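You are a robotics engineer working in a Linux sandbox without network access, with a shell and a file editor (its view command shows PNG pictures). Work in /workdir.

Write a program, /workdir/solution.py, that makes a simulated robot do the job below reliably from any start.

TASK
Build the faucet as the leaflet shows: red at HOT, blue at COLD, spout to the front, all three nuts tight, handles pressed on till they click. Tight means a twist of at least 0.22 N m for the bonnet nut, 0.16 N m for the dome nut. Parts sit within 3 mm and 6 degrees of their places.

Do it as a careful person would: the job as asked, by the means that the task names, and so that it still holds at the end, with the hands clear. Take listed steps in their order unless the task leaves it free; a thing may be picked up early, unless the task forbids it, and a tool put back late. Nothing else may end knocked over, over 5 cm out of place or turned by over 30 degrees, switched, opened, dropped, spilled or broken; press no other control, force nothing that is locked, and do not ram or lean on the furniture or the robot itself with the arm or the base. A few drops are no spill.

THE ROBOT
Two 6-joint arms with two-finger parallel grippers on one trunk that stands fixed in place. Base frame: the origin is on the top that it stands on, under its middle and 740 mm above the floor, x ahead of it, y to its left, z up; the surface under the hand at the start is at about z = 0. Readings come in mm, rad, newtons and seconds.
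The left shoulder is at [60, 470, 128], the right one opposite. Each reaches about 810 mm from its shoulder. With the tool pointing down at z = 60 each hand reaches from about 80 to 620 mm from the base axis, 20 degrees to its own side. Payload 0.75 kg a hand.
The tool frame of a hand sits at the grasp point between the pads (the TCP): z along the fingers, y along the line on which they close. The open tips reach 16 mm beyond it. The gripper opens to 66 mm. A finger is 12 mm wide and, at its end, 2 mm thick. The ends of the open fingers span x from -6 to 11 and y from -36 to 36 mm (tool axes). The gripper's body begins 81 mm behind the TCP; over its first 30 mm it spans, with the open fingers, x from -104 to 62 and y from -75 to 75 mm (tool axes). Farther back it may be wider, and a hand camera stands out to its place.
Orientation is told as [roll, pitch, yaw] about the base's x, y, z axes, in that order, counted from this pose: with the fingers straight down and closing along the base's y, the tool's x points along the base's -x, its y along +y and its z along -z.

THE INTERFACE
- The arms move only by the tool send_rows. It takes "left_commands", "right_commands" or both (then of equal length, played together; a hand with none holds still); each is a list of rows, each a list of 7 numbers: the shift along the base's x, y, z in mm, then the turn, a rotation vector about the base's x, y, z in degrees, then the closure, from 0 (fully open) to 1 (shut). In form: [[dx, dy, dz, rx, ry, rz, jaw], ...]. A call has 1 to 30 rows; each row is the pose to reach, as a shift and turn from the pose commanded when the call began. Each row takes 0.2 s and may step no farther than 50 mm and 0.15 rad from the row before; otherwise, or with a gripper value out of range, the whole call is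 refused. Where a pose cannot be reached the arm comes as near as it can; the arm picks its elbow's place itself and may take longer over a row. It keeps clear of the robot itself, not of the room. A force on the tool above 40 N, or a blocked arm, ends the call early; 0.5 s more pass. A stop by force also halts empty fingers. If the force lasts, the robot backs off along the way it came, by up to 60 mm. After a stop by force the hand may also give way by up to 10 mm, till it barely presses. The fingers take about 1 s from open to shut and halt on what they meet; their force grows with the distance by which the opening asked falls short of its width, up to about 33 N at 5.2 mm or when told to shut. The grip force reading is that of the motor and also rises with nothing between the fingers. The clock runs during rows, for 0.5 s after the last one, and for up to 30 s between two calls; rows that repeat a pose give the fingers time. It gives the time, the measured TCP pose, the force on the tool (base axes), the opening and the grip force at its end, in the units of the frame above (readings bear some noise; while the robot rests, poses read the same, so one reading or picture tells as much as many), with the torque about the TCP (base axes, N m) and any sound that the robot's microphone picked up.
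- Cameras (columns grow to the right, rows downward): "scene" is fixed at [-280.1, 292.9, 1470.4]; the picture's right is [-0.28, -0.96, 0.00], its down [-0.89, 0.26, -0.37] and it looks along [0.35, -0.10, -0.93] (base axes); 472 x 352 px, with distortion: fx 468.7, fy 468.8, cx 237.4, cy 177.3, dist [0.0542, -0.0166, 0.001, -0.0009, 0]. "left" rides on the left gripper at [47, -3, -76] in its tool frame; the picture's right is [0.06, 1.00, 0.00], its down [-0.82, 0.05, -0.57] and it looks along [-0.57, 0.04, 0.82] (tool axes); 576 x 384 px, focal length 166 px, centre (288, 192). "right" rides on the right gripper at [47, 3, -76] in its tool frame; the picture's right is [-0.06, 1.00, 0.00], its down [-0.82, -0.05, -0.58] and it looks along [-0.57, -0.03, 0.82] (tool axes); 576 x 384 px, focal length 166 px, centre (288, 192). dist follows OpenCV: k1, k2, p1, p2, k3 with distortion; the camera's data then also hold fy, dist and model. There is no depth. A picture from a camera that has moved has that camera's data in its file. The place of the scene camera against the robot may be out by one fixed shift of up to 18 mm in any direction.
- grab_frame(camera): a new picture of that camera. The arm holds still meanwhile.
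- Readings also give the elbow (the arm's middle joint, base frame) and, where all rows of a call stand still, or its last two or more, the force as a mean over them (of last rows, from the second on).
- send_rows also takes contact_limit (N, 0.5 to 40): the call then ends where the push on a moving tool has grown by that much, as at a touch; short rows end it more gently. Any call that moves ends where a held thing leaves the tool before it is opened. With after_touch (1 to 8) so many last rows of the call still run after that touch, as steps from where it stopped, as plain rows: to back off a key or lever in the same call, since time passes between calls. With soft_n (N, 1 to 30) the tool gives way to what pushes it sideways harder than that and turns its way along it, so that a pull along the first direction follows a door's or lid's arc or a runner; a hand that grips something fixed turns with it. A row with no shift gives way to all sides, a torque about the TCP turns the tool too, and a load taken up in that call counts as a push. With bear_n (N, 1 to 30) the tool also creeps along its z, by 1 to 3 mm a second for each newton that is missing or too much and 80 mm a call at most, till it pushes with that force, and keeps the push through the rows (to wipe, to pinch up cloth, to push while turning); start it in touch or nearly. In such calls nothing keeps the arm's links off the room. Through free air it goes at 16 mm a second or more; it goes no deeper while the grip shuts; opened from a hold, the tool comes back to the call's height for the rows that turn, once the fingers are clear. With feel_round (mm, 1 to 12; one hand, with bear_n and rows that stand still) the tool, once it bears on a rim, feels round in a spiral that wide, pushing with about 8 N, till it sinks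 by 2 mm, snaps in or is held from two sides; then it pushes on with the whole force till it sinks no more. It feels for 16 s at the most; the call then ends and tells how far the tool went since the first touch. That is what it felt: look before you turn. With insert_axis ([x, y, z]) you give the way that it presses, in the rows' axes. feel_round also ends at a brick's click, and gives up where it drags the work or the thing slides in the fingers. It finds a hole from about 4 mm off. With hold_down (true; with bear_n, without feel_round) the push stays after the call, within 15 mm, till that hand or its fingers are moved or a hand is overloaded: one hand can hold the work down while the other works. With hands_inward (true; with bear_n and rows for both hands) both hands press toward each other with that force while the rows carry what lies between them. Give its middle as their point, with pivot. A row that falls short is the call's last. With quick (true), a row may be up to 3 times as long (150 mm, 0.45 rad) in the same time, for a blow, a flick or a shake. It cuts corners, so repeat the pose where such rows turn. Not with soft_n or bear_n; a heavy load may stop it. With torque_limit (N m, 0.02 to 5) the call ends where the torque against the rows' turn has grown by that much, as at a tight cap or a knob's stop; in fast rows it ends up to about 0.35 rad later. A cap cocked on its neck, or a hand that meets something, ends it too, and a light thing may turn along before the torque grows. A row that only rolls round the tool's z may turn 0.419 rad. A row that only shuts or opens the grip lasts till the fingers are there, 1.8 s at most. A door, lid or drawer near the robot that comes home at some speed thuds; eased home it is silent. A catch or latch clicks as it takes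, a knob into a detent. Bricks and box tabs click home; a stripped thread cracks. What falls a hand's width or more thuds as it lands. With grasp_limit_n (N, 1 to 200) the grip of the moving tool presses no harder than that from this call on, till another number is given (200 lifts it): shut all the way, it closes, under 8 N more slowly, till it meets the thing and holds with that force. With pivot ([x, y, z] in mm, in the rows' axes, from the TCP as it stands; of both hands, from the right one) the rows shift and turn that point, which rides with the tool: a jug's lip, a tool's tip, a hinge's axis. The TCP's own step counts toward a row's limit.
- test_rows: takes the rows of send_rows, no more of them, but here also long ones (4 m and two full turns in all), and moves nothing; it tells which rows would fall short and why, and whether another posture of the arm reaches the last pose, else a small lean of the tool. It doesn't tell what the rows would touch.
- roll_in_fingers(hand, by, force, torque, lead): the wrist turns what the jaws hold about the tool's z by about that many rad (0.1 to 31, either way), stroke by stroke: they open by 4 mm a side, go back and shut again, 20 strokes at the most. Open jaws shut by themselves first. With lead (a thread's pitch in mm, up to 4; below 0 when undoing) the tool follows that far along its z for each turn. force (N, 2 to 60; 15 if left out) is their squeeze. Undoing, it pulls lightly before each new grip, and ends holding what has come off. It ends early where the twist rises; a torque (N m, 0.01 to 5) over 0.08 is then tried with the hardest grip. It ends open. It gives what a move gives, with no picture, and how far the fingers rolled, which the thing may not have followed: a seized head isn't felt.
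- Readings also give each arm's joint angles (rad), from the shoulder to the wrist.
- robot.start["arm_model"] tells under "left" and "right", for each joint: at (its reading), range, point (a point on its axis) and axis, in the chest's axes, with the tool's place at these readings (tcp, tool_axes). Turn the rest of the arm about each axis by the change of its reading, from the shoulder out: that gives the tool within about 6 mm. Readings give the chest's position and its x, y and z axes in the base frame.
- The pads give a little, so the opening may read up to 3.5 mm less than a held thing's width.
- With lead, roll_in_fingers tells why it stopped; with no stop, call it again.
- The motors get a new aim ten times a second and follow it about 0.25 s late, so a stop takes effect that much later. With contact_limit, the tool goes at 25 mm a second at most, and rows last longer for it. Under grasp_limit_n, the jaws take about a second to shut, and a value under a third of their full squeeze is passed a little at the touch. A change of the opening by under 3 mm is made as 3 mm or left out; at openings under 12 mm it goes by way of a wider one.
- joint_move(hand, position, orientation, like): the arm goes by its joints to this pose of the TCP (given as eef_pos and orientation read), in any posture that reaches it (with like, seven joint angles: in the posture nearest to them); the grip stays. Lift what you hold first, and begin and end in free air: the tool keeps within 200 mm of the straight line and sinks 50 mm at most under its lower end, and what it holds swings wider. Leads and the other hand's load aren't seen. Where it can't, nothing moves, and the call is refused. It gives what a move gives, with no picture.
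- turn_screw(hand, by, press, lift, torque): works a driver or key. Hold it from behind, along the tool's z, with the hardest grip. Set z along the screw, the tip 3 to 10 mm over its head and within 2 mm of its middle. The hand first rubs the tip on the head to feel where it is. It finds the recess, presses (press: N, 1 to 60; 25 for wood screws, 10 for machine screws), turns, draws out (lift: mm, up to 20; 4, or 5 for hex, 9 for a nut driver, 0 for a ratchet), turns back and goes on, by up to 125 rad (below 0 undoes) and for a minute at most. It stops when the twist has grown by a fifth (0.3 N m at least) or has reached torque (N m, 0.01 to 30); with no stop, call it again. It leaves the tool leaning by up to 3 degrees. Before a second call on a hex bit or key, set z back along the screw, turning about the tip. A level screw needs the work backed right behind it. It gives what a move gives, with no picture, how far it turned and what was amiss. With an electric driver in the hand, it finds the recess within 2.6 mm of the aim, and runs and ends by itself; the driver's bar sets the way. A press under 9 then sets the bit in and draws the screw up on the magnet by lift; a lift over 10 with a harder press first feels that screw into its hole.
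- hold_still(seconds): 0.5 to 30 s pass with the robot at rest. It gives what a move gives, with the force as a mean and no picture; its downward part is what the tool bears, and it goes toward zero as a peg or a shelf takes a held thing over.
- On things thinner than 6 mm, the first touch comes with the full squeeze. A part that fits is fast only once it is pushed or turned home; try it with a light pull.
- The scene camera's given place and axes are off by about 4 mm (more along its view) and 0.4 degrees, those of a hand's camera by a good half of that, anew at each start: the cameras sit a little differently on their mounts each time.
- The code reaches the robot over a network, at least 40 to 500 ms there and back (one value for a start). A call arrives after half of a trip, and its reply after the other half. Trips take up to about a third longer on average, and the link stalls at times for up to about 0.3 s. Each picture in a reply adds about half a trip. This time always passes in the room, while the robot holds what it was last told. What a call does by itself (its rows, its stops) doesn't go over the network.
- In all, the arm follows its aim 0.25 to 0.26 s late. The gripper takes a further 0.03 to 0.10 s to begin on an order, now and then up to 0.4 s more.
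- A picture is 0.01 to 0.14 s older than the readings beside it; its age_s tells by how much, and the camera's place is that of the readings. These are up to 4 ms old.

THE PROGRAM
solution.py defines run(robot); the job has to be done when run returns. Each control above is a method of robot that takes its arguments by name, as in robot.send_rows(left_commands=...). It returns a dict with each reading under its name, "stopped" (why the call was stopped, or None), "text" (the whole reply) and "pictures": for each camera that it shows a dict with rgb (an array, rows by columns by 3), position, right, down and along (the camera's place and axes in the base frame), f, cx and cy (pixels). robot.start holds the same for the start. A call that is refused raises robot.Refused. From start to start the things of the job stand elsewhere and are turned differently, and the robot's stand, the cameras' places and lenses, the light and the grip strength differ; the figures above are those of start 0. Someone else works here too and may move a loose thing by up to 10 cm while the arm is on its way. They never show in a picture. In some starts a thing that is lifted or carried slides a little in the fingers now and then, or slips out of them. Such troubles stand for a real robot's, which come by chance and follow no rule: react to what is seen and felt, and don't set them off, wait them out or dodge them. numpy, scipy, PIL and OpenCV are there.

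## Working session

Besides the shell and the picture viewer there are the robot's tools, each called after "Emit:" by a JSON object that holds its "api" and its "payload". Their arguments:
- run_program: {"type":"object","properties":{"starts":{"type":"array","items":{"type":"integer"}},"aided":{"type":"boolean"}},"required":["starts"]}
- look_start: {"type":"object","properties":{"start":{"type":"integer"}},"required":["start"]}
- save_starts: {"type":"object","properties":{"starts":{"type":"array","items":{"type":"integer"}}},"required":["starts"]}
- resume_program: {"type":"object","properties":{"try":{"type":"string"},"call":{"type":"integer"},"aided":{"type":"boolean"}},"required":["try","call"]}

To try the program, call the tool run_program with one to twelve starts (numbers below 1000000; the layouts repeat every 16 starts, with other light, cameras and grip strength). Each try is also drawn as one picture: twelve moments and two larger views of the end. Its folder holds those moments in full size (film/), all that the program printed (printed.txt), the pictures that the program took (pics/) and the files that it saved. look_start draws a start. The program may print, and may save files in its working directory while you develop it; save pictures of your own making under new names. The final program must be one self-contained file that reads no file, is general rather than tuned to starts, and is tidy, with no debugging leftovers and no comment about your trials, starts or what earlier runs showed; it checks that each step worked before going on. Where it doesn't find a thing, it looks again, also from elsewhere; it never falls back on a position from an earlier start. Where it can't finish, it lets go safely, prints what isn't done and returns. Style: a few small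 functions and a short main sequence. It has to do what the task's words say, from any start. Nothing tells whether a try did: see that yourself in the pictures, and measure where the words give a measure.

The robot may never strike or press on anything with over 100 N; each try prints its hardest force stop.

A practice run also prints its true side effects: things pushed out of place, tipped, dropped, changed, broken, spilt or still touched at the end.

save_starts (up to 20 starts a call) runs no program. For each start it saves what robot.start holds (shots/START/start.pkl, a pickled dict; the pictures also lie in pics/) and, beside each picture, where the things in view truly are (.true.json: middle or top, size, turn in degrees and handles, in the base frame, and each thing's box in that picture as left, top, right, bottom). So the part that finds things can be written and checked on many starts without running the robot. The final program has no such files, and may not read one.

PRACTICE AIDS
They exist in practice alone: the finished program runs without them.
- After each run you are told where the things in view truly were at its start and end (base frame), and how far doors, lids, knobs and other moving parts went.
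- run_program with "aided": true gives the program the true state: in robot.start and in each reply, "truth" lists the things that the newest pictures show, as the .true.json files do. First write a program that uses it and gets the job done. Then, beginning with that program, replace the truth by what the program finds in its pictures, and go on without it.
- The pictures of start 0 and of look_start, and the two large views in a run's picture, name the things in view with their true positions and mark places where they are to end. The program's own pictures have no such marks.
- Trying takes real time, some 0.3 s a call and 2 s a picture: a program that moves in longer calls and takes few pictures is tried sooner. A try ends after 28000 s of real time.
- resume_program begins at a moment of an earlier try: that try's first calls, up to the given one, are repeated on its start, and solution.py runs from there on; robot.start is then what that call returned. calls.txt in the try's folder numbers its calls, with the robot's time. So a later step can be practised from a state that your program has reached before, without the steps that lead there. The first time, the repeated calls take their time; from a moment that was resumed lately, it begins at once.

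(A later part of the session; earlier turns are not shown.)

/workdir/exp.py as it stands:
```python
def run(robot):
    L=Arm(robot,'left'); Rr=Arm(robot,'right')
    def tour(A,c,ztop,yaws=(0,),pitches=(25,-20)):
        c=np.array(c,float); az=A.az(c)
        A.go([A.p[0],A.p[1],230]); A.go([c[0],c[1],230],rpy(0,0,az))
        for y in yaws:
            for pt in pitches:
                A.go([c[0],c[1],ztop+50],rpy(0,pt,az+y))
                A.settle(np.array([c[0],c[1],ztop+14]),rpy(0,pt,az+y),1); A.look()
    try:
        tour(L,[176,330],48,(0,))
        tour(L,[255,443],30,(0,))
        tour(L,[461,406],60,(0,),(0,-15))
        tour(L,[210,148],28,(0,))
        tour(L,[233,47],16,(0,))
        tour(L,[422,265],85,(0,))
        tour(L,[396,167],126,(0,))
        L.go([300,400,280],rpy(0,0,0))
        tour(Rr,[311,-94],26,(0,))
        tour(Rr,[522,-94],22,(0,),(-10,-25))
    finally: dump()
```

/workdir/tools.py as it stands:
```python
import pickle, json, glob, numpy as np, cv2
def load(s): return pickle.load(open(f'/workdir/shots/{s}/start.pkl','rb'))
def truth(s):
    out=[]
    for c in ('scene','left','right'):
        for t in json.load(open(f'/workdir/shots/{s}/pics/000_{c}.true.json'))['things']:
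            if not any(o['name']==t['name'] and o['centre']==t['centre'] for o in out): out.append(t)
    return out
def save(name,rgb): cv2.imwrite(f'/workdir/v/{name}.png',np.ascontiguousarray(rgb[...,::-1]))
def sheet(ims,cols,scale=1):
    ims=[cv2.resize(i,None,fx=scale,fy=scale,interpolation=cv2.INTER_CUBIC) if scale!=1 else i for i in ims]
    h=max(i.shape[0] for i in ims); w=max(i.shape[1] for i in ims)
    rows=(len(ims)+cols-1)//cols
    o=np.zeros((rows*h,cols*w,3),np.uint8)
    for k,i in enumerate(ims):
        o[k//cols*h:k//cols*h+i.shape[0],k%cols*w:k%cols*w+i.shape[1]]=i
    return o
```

View /workdir/v/a.png

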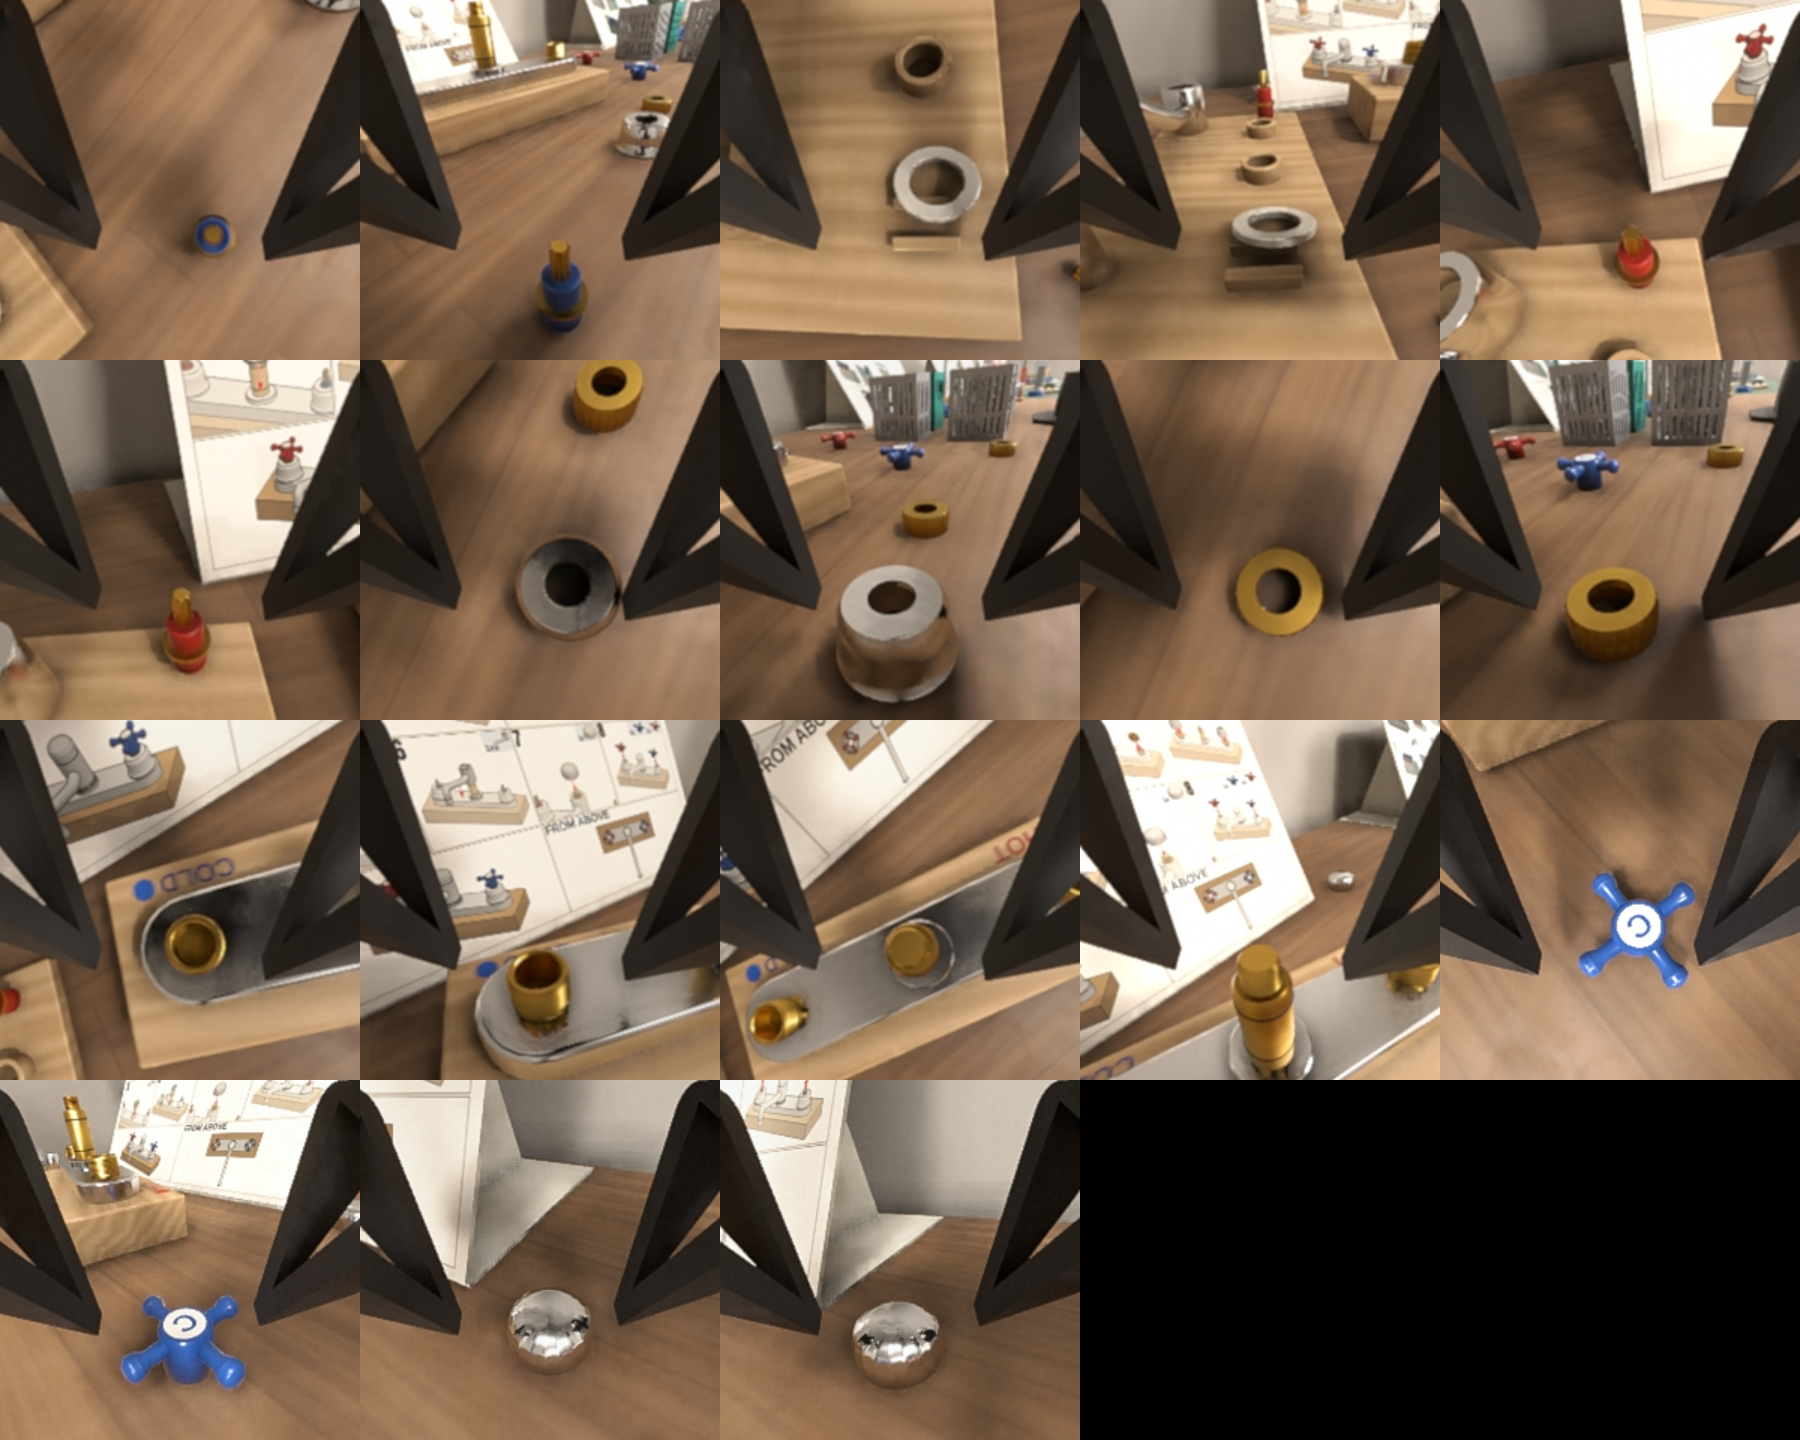

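```bash
cd /workdir
cat > kin.py <<'EOF'
from tools import *
from scipy.spatial.transform import Rotation as Rot
np.set_printoptions(precision=2,suppress=True,linewidth=200)
def fk_model(m,q):
    R=np.eye(3);t=np.zeros(3)
    pts=[];ax=[]
    for j in range(7):
        a=np.array(m['axis'][j]);p=np.array(m['point'][j])
        pts.append(R@p+t); ax.append(R@a)
        if not a.any(): continue
        Rj=Rot.from_rotvec(a/np.linalg.norm(a)*(q[j]-m['at'][j])).as_matrix()
        t=R@(p-Rj@p)+t; R=R@Rj
    return R@m['tcp']+t, R@np.array(m['tool_axes']).T, pts,ax
if __name__=='__main__':
  for s in (0,1,6):
    for h in ('left','right'):
        m=load(s)['arm_model'][h]
        p,R,pts,ax=fk_model(m,np.zeros(7))
        print(s,h,p,R.ravel()); 
        if s==0: print(np.array(pts),np.array(ax))
  L=pickle.load(open('runs/004_start6/log.pkl','rb'))
  for e in L[::6]:
    h=e['h'];r=e['r'];m=load(6)['arm_model'][h]
    p,R,pts,ax=fk_model(m,r[h+'_joint angles'])
    Rr=Rot.from_euler('xyz',r[h+'_orientation']).as_matrix()@np.diag([-1,1,-1])
    print(h,r[h+'_joint angles'],p+[0,0,128]-r[h+'_eef_pos'],np.degrees(Rot.from_matrix(R@Rr.T).as_rotvec()), r[h+'_elbow'])
  for e in L:
    if e['tag']=='look':
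        h=e['h'];r=e['r'];c=r['pictures'][h]
        Rr=Rot.from_euler('xyz',r[h+'_orientation']).as_matrix()@np.diag([-1,1,-1])
        print(h,Rr.T@(c['position']-r[h+'_eef_pos']),*[np.round(100*Rr.T@c[k],1) for k in('right','down','along')],c['f'],c['cx'],c['cy'],c['age_s'])
EOF
python3 kin.py; python3 -c "
from tools import *
for s in range(16):
    d=load(s); print(s,[ (c,d['pictures'][c]['f'],d['pictures'][c]['cx'],d['pictures'][c]['rgb'].shape,d['pictures'][c].get('dist')) for c in ('left','right','scene')])
"
```

```text
0 left [119.49 469.97 799.73] [ 1.  0. -0. -0.  1.  0.  0. -0.  1.]
[[ 60.   470.   -48.  ]
 [ 60.   470.     0.  ]
 [ 60.   470.     0.  ]
 [119.56 469.98 300.05]
 [119.54 469.99 500.05]
 [119.57 470.04 600.02]
 [119.58 469.98 704.72]] [[ 0.  0. -1.]
 [-0.  1.  0.]
 [ 0.  0.  0.]
 [-0.  1.  0.]
 [ 0. -0. -1.]
 [-0.  1. -0.]
 [ 0. -0. -1.]]
0 right [ 119.46 -469.95  799.79] [ 1. -0. -0.  0.  1. -0.  0.  0.  1.]
[[  60.   -470.    -48.  ]
 [  60.   -470.     -0.  ]
 [  60.   -470.     -0.  ]
 [ 119.5  -469.98  300.04]
 [ 119.52 -470.    500.03]
 [ 119.52 -470.01  600.07]
 [ 119.52 -470.02  704.78]] [[ 0.  0.  1.]
 [-0.  1.  0.]
 [ 0.  0.  0.]
 [-0.  1.  0.]
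 [-0.  0.  1.]
 [-0.  1. -0.]
 [-0. -0.  1.]]
1 left [119.28 470.03 799.76] [ 1.  0. -0. -0.  1. -0.  0.  0.  1.]
1 right [ 119.54 -470.    799.74] [ 1. -0. -0.  0.  1.  0.  0. -0.  1.]
6 left [119.58 470.03 799.78] [ 1.  0. -0. -0.  1. -0.  0.  0.  1.]
6 right [ 119.51 -470.05  799.78] [ 1. -0. -0.  0.  1. -0.  0.  0.  1.]
left [0.077, -0.295, 0.0, 1.874, 0.002, 1.583, 0.08] [ 0.12 -0.39  0.6 ] [-0.02 -0.07 -0.07] [30.0, 472.2, 432.1]
left [0.873, -0.649, 0.0, 2.623, -0.005, 0.983, 0.002] [ 0.1   0.11 -0.12] [0.12 0.01 0.07] [-26.2, 573.0, 403.3]
left [0.12, -0.024, 0.0, 2.379, -0.007, 1.148, -0.052] [ 0.08 -0.04  0.15] [-0.01 -0.03  0.01] [112.0, 464.1, 428.9]
left [0.131, -0.572, 0.0, 2.805, -0.002, 0.565, 0.0] [-0.18  0.13 -0.08] [-0.02  0.1   0.05] [-52.0, 484.8, 411.9]
left [0.154, 0.264, 0.0, 1.758, -0.003, 1.126, -0.009] [-0.36 -0.27  0.13] [-0.02  0.05  0.03] [194.1, 449.2, 402.0]
left [0.155, 0.012, 0.0, 1.646, -0.003, 1.25, -0.003] [-0.29 -0.23 -0.35] [-0.01  0.1   0.04] [121.9, 459.9, 427.0]
left [1.124, -0.089, 0.0, 2.325, 0.012, 0.487, -0.126] [0.1  0.09 0.22] [ 0.02 -0.06 -0.05] [74.0, 440.0, 432.2]
left [1.175, 0.665, 0.0, 1.199, -0.003, 1.632, -0.108] [-0.22  0.07 -0.14] [ 0.03  0.1  -0.03] [148.8, 256.0, 327.1]
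left [1.182, 0.311, 0.0, 1.913, -0.007, 0.581, -0.009] [ 0.08  0.14 -0.31] [ 0.09  0.05 -0.  ] [116.0, 332.9, 396.1]
left [0.513, 0.557, 0.0, 1.267, -0.002, 1.761, -0.005] [ 0.22  0.1  -0.05] [-0.   -0.02 -0.02] [242.0, 367.0, 351.1]
left [0.511, -0.014, 0.0, 1.696, -0.003, 1.138, 0.0] [0.05 0.23 0.45] [-0.03  0.07  0.06] [107.9, 442.9, 429.0]
left [0.726, 0.073, 0.0, 1.777, 0.003, 0.878, -0.11] [-0.37  0.15 -0.07] [ 0.11  0.05 -0.11] [121.1, 416.1, 422.9]
right [0.984, 0.325, 0.0, 1.134, 0.0, 1.688, 0.005] [ 0.23 -0.28  0.04] [-0.08  0.05 -0.04] [144.1, -343.1, 392.8]
right [0.986, 0.264, 0.0, 1.916, -0.007, 0.607, 0.009] [-0.01  0.32  0.11] [ 0.05 -0.07 -0.08] [135.0, -357.1, 402.0]
right [0.754, 0.581, 0.0, 1.4, 0.003, 0.878, -0.021] [-0.07  0.06 -0.05] [-0.07 -0.02 -0.01] [216.0, -323.0, 345.9]
0 [('left', 165.8, 288.0, (384, 576, 3), None), ('right', 165.8, 288.0, (384, 576, 3), None), ('scene', 468.7, 237.4, (352, 472, 3), array([ 0.0542, -0.0166,  0.001 , -0.0009,  0.    ]))]
1 [('left', 165.8, 288.0, (384, 576, 3), None), ('right', 165.8, 288.0, (384, 576, 3), None), ('scene', 468.7, 237.4, (352, 472, 3), array([ 0.0542, -0.0166,  0.001 , -0.0009,  0.    ]))]
2 [('left', 165.8, 288.0, (384, 576, 3), None), ('right', 165.8, 288.0, (384, 576, 3), None), ('scene', 338.2, 237.4, (352, 472, 3), array([ 0.0542, -0.0166,  0.001 , -0.0009,  0.    ]))]
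3 [('left', 165.8, 288.0, (384, 576, 3), None), ('right', 165.8, 288.0, (384, 576, 3), None), ('scene', 352.1, 237.4, (352, 472, 3), array([ 0.0542, -0.0166,  0.001 , -0.0009,  0.    ]))]
4 [('left', 165.8, 288.0, (384, 576, 3), None), ('right', 165.8, 288.0, (384, 576, 3), None), ('scene', 339.8, 237.4, (352, 472, 3), array([ 0.0542, -0.0166,  0.001 , -0.0009,  0.    ]))]
5 [('left', 165.8, 288.0, (384, 576, 3), None), ('right', 165.8, 288.0, (384, 576, 3), None), ('scene', 468.7, 237.4, (352, 472, 3), array([ 0.0542, -0.0166,  0.001 , -0.0009,  0.    ]))]
6 [('left', 165.8, 288.0, (384, 576, 3), None), ('right', 165.8, 288.0, (384, 576, 3), None), ('scene', 335.9, 237.4, (352, 472, 3), array([ 0.0542, -0.0166,  0.001 , -0.0009,  0.    ]))]
7 [('left', 165.8, 288.0, (384, 576, 3), None), ('right', 165.8, 288.0, (384, 576, 3), None), ('scene', 352.2, 237.4, (352, 472, 3), array([ 0.0542, -0.0166,  0.001 , -0.0009,  0.    ]))]
8 [('left', 165.8, 288.0, (384, 576, 3), None), ('right', 165.8, 288.0, (384, 576, 3), None), ('scene', 335.8, 237.4, (352, 472, 3), array([ 0.0542, -0.0166,  0.001 , -0.0009,  0.    ]))]
9 [('left', 165.8, 288.0, (384, 576, 3), None), ('right', 165.8, 288.0, (384, 576, 3), None), ('scene', 379.1, 237.4, (352, 472, 3), array([ 0.0542, -0.0166,  0.001 , -0.0009,  0.    ]))]
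10 [('left', 165.8, 288.0, (384, 576, 3), None), ('right', 165.8, 288.0, (384, 576, 3), None), ('scene', 344.3, 237.4, (352, 472, 3), array([ 0.0542, -0.0166,  0.001 , -0.0009,  0.    ]))]
11 [('left', 165.8, 288.0, (384, 576, 3), None), ('right', 165.8, 288.0, (384, 576, 3), None), ('scene', 468.7, 237.4, (352, 472, 3), array([ 0.0542, -0.0166,  0.001 , -0.0009,  0.    ]))]
12 [('left', 165.8, 288.0, (384, 576, 3), None), ('right', 165.8, 288.0, (384, 576, 3), None), ('scene', 468.7, 237.4, (352, 472, 3), array([ 0.0542, -0.0166,  0.001 , -0.0009,  0.    ]))]
13 [('left', 165.8, 288.0, (384, 576, 3), None), ('right', 165.8, 288.0, (384, 576, 3), None), ('scene', 341.8, 237.4, (352, 472, 3), array([ 0.0542, -0.0166,  0.001 , -0.0009,  0.    ]))]
14 [('left', 165.8, 288.0, (384, 576, 3), None), ('right', 165.8, 288.0, (384, 576, 3), None), ('scene', 336.6, 237.4, (352, 472, 3), array([ 0.0542, -0.0166,  0.001 , -0.0009,  0.    ]))]
15 [('left', 165.8, 288.0, (384, 576, 3), None), ('right', 165.8, 288.0, (384, 576, 3), None), ('scene', 466.0, 237.4, (352, 472, 3), array([ 0.0542, -0.0166,  0.001 , -0.0009,  0.    ]))]Traceback (most recent call last):
  File "/workdir/kin.py", line 24, in <module>
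    p,R,pts,ax=fk_model(m,r[h+'_joint angles'])
                          ~^^^^^^^^^^^^^^^^^^^
KeyError: 'right_joint angles'
```

```bash
cd /workdir && python3 -c "
from kin import *
L=pickle.load(open('runs/004_start6/log.pkl','rb'))
e=L[5]; print(e['r'].keys(), e['r']['text'])
for i,e in enumerate(L):
    if e['tag']=='look':
        h=e['h'];c=e['r']['pictures'][h]; r=L[i-1]['r']
        Rr=Rot.from_euler('xyz',r[h+'_orientation']).as_matrix()@np.diag([-1,1,-1])
        print(h,Rr.T@(c['position']-r[h+'_eef_pos']),*[np.round(100*Rr.T@c[k],1) for k in('right','down','along')],c['age_s'])
for s in range(16):
    r=load(s)
    for h in ('left','right'):
        c=r['pictures'][h]
        Rr=Rot.from_euler('xyz',r[h+'_orientation']).as_matrix()@np.diag([-1,1,-1])
        if s<5: print(s,h,Rr.T@(c['position']-r[h+'_eef_pos']),*[np.round(100*Rr.T@c[k],1) for k in('right','down','along')],c['age_s'])
ims=[load(s)['pictures']['left']['rgb'][::-1,::-1] for s in range(16)]
save('a',sheet(ims,4,0.8))
"
```

```text
dict_keys(['stopped', 'text', 'taken', 'truth', 'pictures']) taken
left [ 47.3   -2.2  -76.76] [ 6.1 99.8 -0. ] [-81.7   5.  -57.4] [-57.3   3.5  81.9] 0.019
left [ 46.41  -2.28 -77.06] [ 6.  99.8  0. ] [-81.7   4.9 -57.4] [-57.3   3.4  81.9] 0.031
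left [ 47.39  -2.81 -76.91] [ 5.9 99.8 -0.2] [-81.6   4.7 -57.6] [-57.5   3.6  81.7] 0.019
left [ 46.12  -2.48 -76.9 ] [ 5.9 99.8 -0.1] [-81.7   4.8 -57.5] [-57.4   3.5  81.8] 0.045
left [ 46.88  -3.   -77.08] [ 6.  99.8 -0.2] [-81.7   4.8 -57.5] [-57.3   3.6  81.8] 0.032
left [ 46.19  -2.51 -76.92] [ 6.  99.8 -0. ] [-81.7   4.9 -57.5] [-57.4   3.5  81.8] 0.024
left [ 47.43  -2.36 -77.48] [ 5.9 99.8 -0.1] [-81.8   4.8 -57.4] [-57.2   3.5  81.9] 0.035
left [ 46.37  -2.87 -76.99] [ 6.  99.8 -0.1] [-81.7   4.8 -57.4] [-57.3   3.5  81.9] 0.027
left [ 47.56  -2.45 -77.08] [ 5.9 99.8 -0. ] [-81.7   4.8 -57.4] [-57.3   3.4  81.9] 0.038
left [ 46.14  -2.48 -77.05] [ 5.9 99.8 -0.1] [-81.8   4.8 -57.3] [-57.2   3.4  81.9] 0.04
left [ 47.23  -2.62 -76.99] [ 6.  99.8 -0.1] [-81.7   4.8 -57.5] [-57.4   3.5  81.8] 0.017
left [ 46.37  -2.67 -76.97] [ 5.9 99.8 -0.1] [-81.7   4.8 -57.4] [-57.3   3.5  81.9] 0.019
left [ 47.55  -2.34 -76.83] [ 6.1 99.8 -0. ] [-81.7   4.9 -57.4] [-57.3   3.5  81.9] 0.02
left [ 46.29  -2.59 -76.83] [ 6.  99.8 -0.1] [-81.7   4.8 -57.5] [-57.4   3.5  81.8] 0.045
right [ 46.46   1.66 -75.01] [-5.9 99.8 -0. ] [-81.6  -4.8 -57.7] [-57.5  -3.4  81.7] 0.047
right [ 46.93   2.25 -74.81] [-6.  99.8 -0. ] [-81.6  -4.9 -57.6] [-57.5  -3.4  81.8] 0.049
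right [ 46.22   2.18 -74.89] [-6.  99.8 -0.1] [-81.7  -4.9 -57.5] [-57.4  -3.3  81.8] 0.023
right [ 46.92   2.4  -74.73] [-6.1 99.8 -0.2] [-81.6  -5.1 -57.6] [-57.5  -3.4  81.7] 0.049
0 left [ 47.04  -2.56 -77.18] [ 6.  99.8 -0.1] [-81.7   4.8 -57.5] [-57.3   3.5  81.9] 0.096
0 right [ 47.25   3.7  -74.66] [-6.1 99.8 -0.1] [-81.6  -5.  -57.5] [-57.4  -3.5  81.8] 0.081
1 left [ 46.85  -2.96 -76.81] [ 6.  99.8  0.1] [-81.6   5.  -57.6] [-57.5   3.4  81.7] 0.033
1 right [ 46.62   1.88 -75.22] [-6.  99.8  0. ] [-81.6  -4.9 -57.6] [-57.5  -3.5  81.7] 0.048
2 left [ 46.73  -2.92 -76.86] [ 6.1 99.8 -0.2] [-81.6   4.9 -57.6] [-57.5   3.7  81.7] 0.107
2 right [ 46.51   2.61 -75.05] [-5.9 99.8 -0.1] [-81.6  -4.9 -57.6] [-57.5  -3.3  81.8] 0.13
3 left [ 46.78  -2.5  -77.05] [ 6.1 99.8  0.1] [-81.7   5.1 -57.4] [-57.3   3.4  81.9] 0.116
3 right [ 46.46   3.25 -74.96] [-5.9 99.8  0. ] [-81.7  -4.8 -57.5] [-57.4  -3.4  81.8] 0.126
4 left [ 47.35  -2.92 -76.59] [ 5.9 99.8 -0.1] [-81.6   4.8 -57.6] [-57.4   3.5  81.8] 0.111
4 right [ 47.55   3.35 -74.95] [-6.1 99.8 -0. ] [-81.7  -5.  -57.4] [-57.3  -3.4  81.9] 0.098
```

View /workdir/v/a.png

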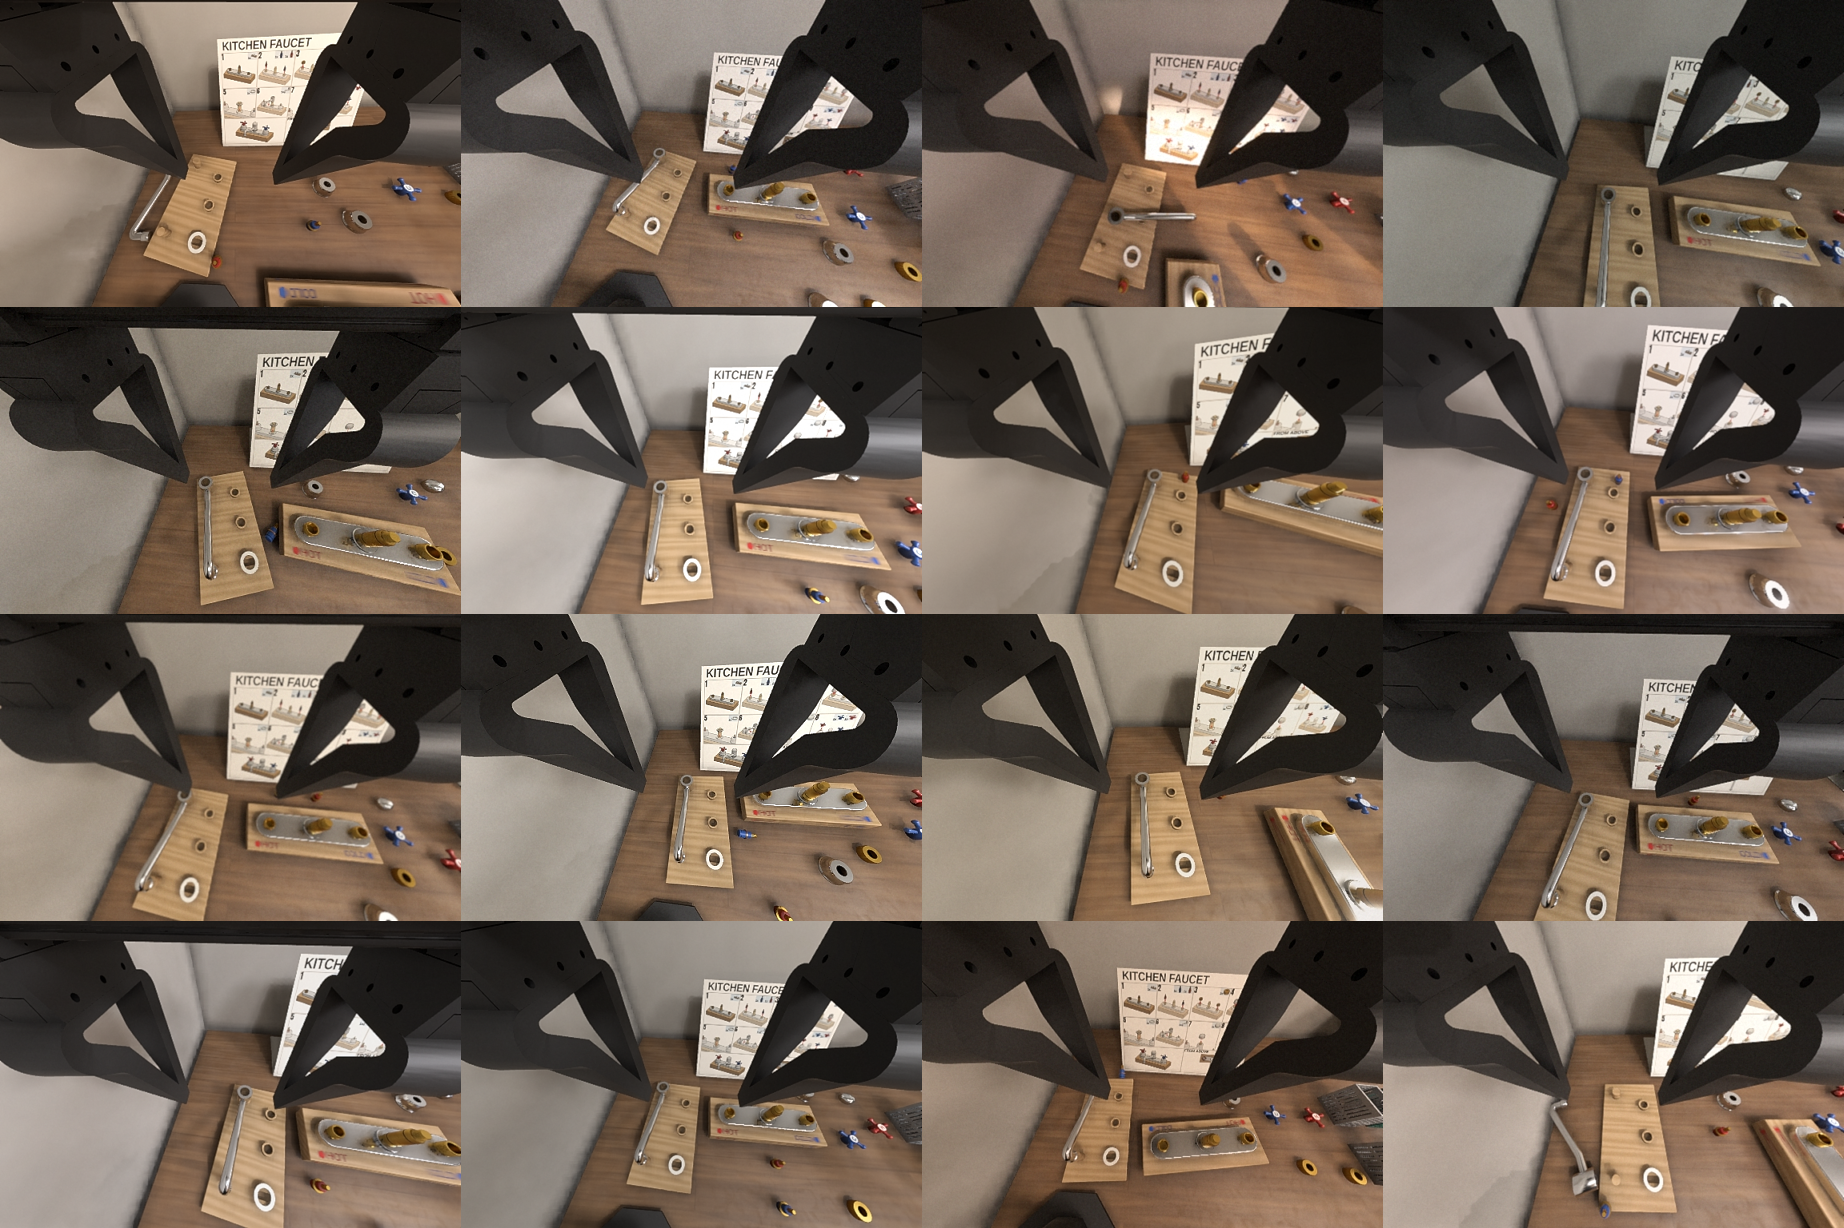

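```bash
cd /workdir && cat >> tools.py <<'EOF'
def proj(c,P):
    d=np.asarray(P,float)-c['position']
    x=d@c['right'];y=d@c['down'];z=d@c['along']
    x=x/z;y=y/z
    if 'dist' in c:
        k1,k2,p1,p2,k3=c['dist'];r=x*x+y*y;s=1+k1*r+k2*r*r+k3*r**3
        x,y=x*s+2*p1*x*y+p2*(r+2*x*x),y*s+p1*(r+2*y*y)+2*p2*x*y
    return np.stack([c['cx']+c['f']*x,c['cy']+c.get('fy',c['f'])*y],-1)
def topview(c,z=0,x0=-150,x1=800,y0=-400,y1=800,res=2):
    X,Y=np.meshgrid(np.arange(x1,x0,-res),np.arange(y1,y0,-res),indexing='ij')
    uv=proj(c,np.stack([X,Y,X*0+z],-1)).astype(np.float32)
    return cv2.remap(c['rgb'],uv[...,0],uv[...,1],cv2.INTER_CUBIC)
EOF
python3 -c "
from tools import *
ims=[]
for s in range(16):
    im=topview(load(s)['pictures']['scene'],res=2.5).copy()
    for y in (700,650,600,0,-250): 
        for x in range(-100,800,100): cv2.circle(im,(int((800-y)/2.5),int((800-x)/2.5)),1,(0,255,0),-1)
    ims.append(im)
save('a',sheet(ims,4))
"
```

```text
(no output)
```

View /workdir/v/a.png

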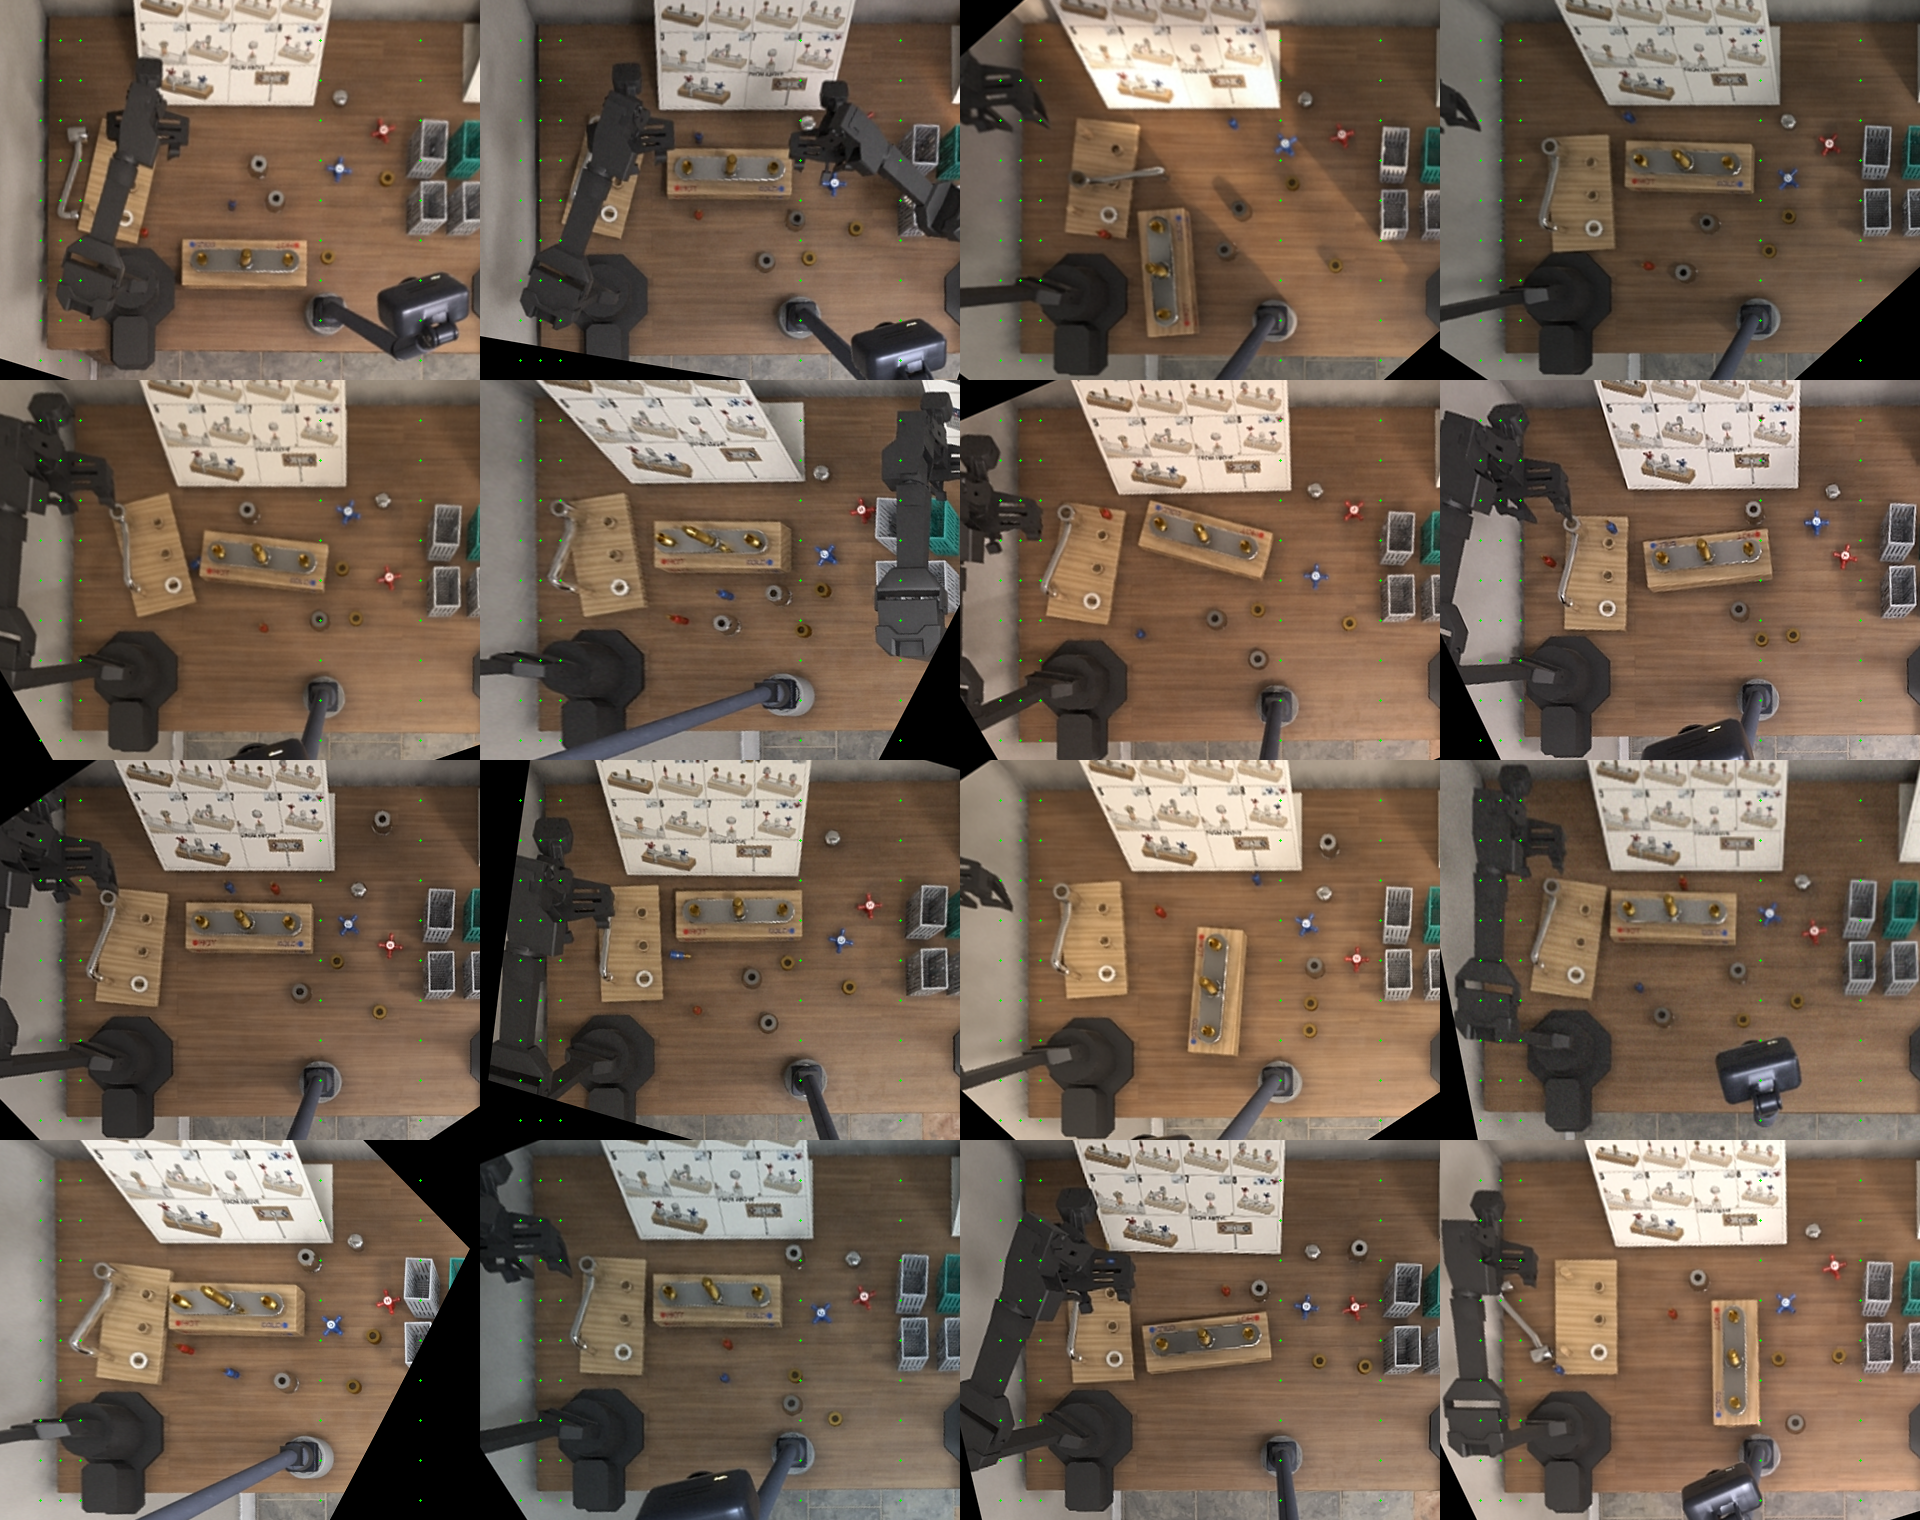

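```bash
cd /workdir
cat > dev.py <<'EOF'
import numpy as np, pickle
from scipy.spatial.transform import Rotation as Rot
DOWN=np.diag([-1.,1,-1])
LOG=[]
def rpy(*a): return Rot.from_euler('xyz',a,degrees=True).as_matrix()@DOWN
def rz(a): c,s=np.cos(a),np.sin(a); return np.array([[c,-s,0],[s,c,0],[0,0,1]])
def ry(a): c,s=np.cos(a),np.sin(a); return np.array([[c,0,s],[0,1,0],[-s,0,c]])
def pose(r,h): return np.array(r[h+'_eef_pos']), Rot.from_euler('xyz',r[h+'_orientation']).as_matrix()@DOWN
def shoulder(h): return np.array([60,470 if h=='left' else -470,128.])
def fk(h,q):
    R=rz(q[0])@ry(q[1]); p=shoulder(h)+R@[59.55,0,300]
    R=R@ry(q[2]); p=p+R@[0,0,300]
    R=R@rz(q[3])@ry(q[4])@rz(q[5])
    return p+R@[0,0,199.75],R
def ik(h,p,R):
    w=p-R[:,2]*199.75-shoulder(h); a=np.arctan2(w[1],w[0]); r=np.hypot(w[0],w[1]); d=np.hypot(r,w[2])
    L=np.hypot(59.55,300); off=np.arctan2(59.55,300)
    if d>L+300: return None
    q1=np.arctan2(r,w[2])-np.arccos((L*L+d*d-300**2)/(2*L*d))-off
    q2=np.pi-np.arccos((L*L+300**2-d*d)/(2*L*300))+off
    M=(rz(a)@ry(q1+q2)).T@R
    return np.array([a,q1,q2,np.arctan2(M[1,2],M[0,2]),np.arccos(M[2,2]),np.arctan2(M[2,1],-M[2,0])])
class Arm:
    def __init__(s,robot,h):
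        s.robot=robot; s.h=h; s.r=robot.start; s.p,s.R=pose(s.r,h); s.jaw=0
    def rec(s,r,tag=''):
        if tag!='look': s.r=r
        LOG.append(dict(h=s.h,tag=tag,cmd=(s.p.copy(),s.R.copy(),s.jaw),r=r)); return r
    def pose(s): return pose(s.r,s.h)
    def go(s,p1,R1=None,jaw=None,step=40,hold=1,tag='go',**kw):
        if R1 is None: R1=s.R
        if jaw is not None: s.jaw=jaw
        p1=np.array(p1,float)
        while True:
            d=p1-s.p; w=Rot.from_matrix(R1@s.R.T).as_rotvec()
            n=int(max(np.linalg.norm(d)/step,np.linalg.norm(w)/0.13))+1
            m=min(n,30-hold)
            rows=[[*(d*k/n),*np.degrees(w*k/n),s.jaw] for k in list(range(1,m+1))+[m]*hold]
            r=s.robot.send_rows(**{s.h+'_commands':rows},**kw)
            s.p=s.p+d*m/n; s.R=Rot.from_rotvec(w*m/n).as_matrix()@s.R
            s.rec(r,tag)
            if r['stopped']: print(r['stopped']); s.p,s.R=s.pose()
            if m==n or r['stopped']: return r
    def goq(s,q,**kw): return s.go(*fk(s.h,q),**kw)
    def settle(s,p1,R1,n=2):
        s.go(p1,R1)
        for i in range(n):
            p,R=s.pose()
            s.go(s.p+(p1-p),R1@R.T@s.R)
    def look(s,tag='look',cam=None):
        return s.rec(s.robot.grab_frame(camera=cam or s.h),tag)
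    def az(s,p): sh=shoulder(s.h); return np.degrees(np.arctan2(p[1]-sh[1],p[0]-sh[0]))
def dump(): pickle.dump(LOG,open('log.pkl','wb'))
def things(r,name): return [t for t in r['truth'] if t['name']==name]
EOF
cat > exp.py <<'EOF'
def run(robot):
    L=Arm(robot,'left')
    try:
        for P in ([330,250,200],[380,60,200]):
            L.go(P,rpy(0,0,-30),hold=2)
            q0=ik('left',L.p,L.R)
            u=np.array([.005,.008,.008,.008,.008,.008])
            for k in [1,2,3,4,5,6,5,4,3,2,1,0,-1,-2,-3,-4,-3,-2,-1,0,1,2]:
                L.goq(q0+k*u,tag='stair',hold=0)
            for k in range(3): L.rec(robot.hold_still(seconds=2),'stair')
    finally: dump()
EOF
cat dev.py exp.py > solution.py
```

```text
(no output)
```

Emit:
{"api": "run_program", "payload": {"starts": [10]}}

```text
start 10: the program ran to its end; ended at 77 s after 52 calls; force stops 0; side effects: none; picture: runs/005_start10/film.png
truly, at the start (base frame, mm): faucet base middle [219.0, 152.0, 63.0], turned 175.0 degrees; hot cartridge middle [419.0, 295.0, 24.0], turned -171.0 degrees; bell cover middle [283.0, -84.0, 14.0], turned -75.0 degrees; cold cartridge middle [499.0, 59.0, 24.0], turned -115.0 degrees; bell cover middle [582.0, -118.0, 14.0], turned -102.0 degrees; bearing ring middle [266.0, 423.0, 22.0], turned -86.0 degrees; swivel spout middle [360.0, 504.0, 57.0], turned -86.0 degrees; bonnet nut middle [194.0, -73.0, 8.0], turned 103.0 degrees; hot handle middle [300.0, -187.0, 13.0], turned -93.0 degrees; bonnet nut middle [128.0, -70.0, 8.0], turned -82.0 degrees; cold handle middle [385.0, -64.0, 13.0], turned -30.0 degrees; dome nut middle [465.0, -107.0, 11.0], turned -92.0 degrees; small-parts cup middle [389.0, -380.0, 50.0], turned -92.0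 degrees; mesh lid middle [409.0, -473.0, 13.0], turned -87.0 degrees; slotted lid middle [409.0, -563.0, 13.0], turned -88.0 degrees; cutlery cup middle [249.0, -380.0, 50.0], turned -88.0 degrees
truly, at the end (base frame, mm): faucet base middle [219.0, 152.0, 63.0], turned 175.0 degrees; hot cartridge middle [419.0, 295.0, 24.0], turned -171.0 degrees; bell cover middle [283.0, -84.0, 14.0], turned -75.0 degrees; bell cover middle [582.0, -118.0, 14.0], turned -102.0 degrees; bearing ring middle [266.0, 423.0, 22.0], turned -86.0 degrees; swivel spout middle [360.0, 504.0, 57.0], turned -86.0 degrees; bonnet nut middle [194.0, -73.0, 8.0], turned 103.0 degrees; hot handle middle [300.0, -187.0, 13.0], turned -93.0 degrees; bonnet nut middle [128.0, -70.0, 8.0], turned -82.0 degrees; cold handle middle [385.0, -64.0, 13.0], turned -30.0 degrees; dome nut middle [465.0, -107.0, 11.0], turned -92.0 degrees; small-parts cup middle [389.0, -380.0, 50.0], turned -92.0 degrees; mesh lid middle [409.0, -473.0, 13.0], turned -87.0 degrees; slotted lid middle [409.0, -563.0, 13.0], turned -88.0 degrees; cutlery cup middle [249.0, -380.0, 50.0], turned -88.0 degrees; cutlery cup middle [389.0, -282.0, 50.0], turned -93.0 degrees
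```

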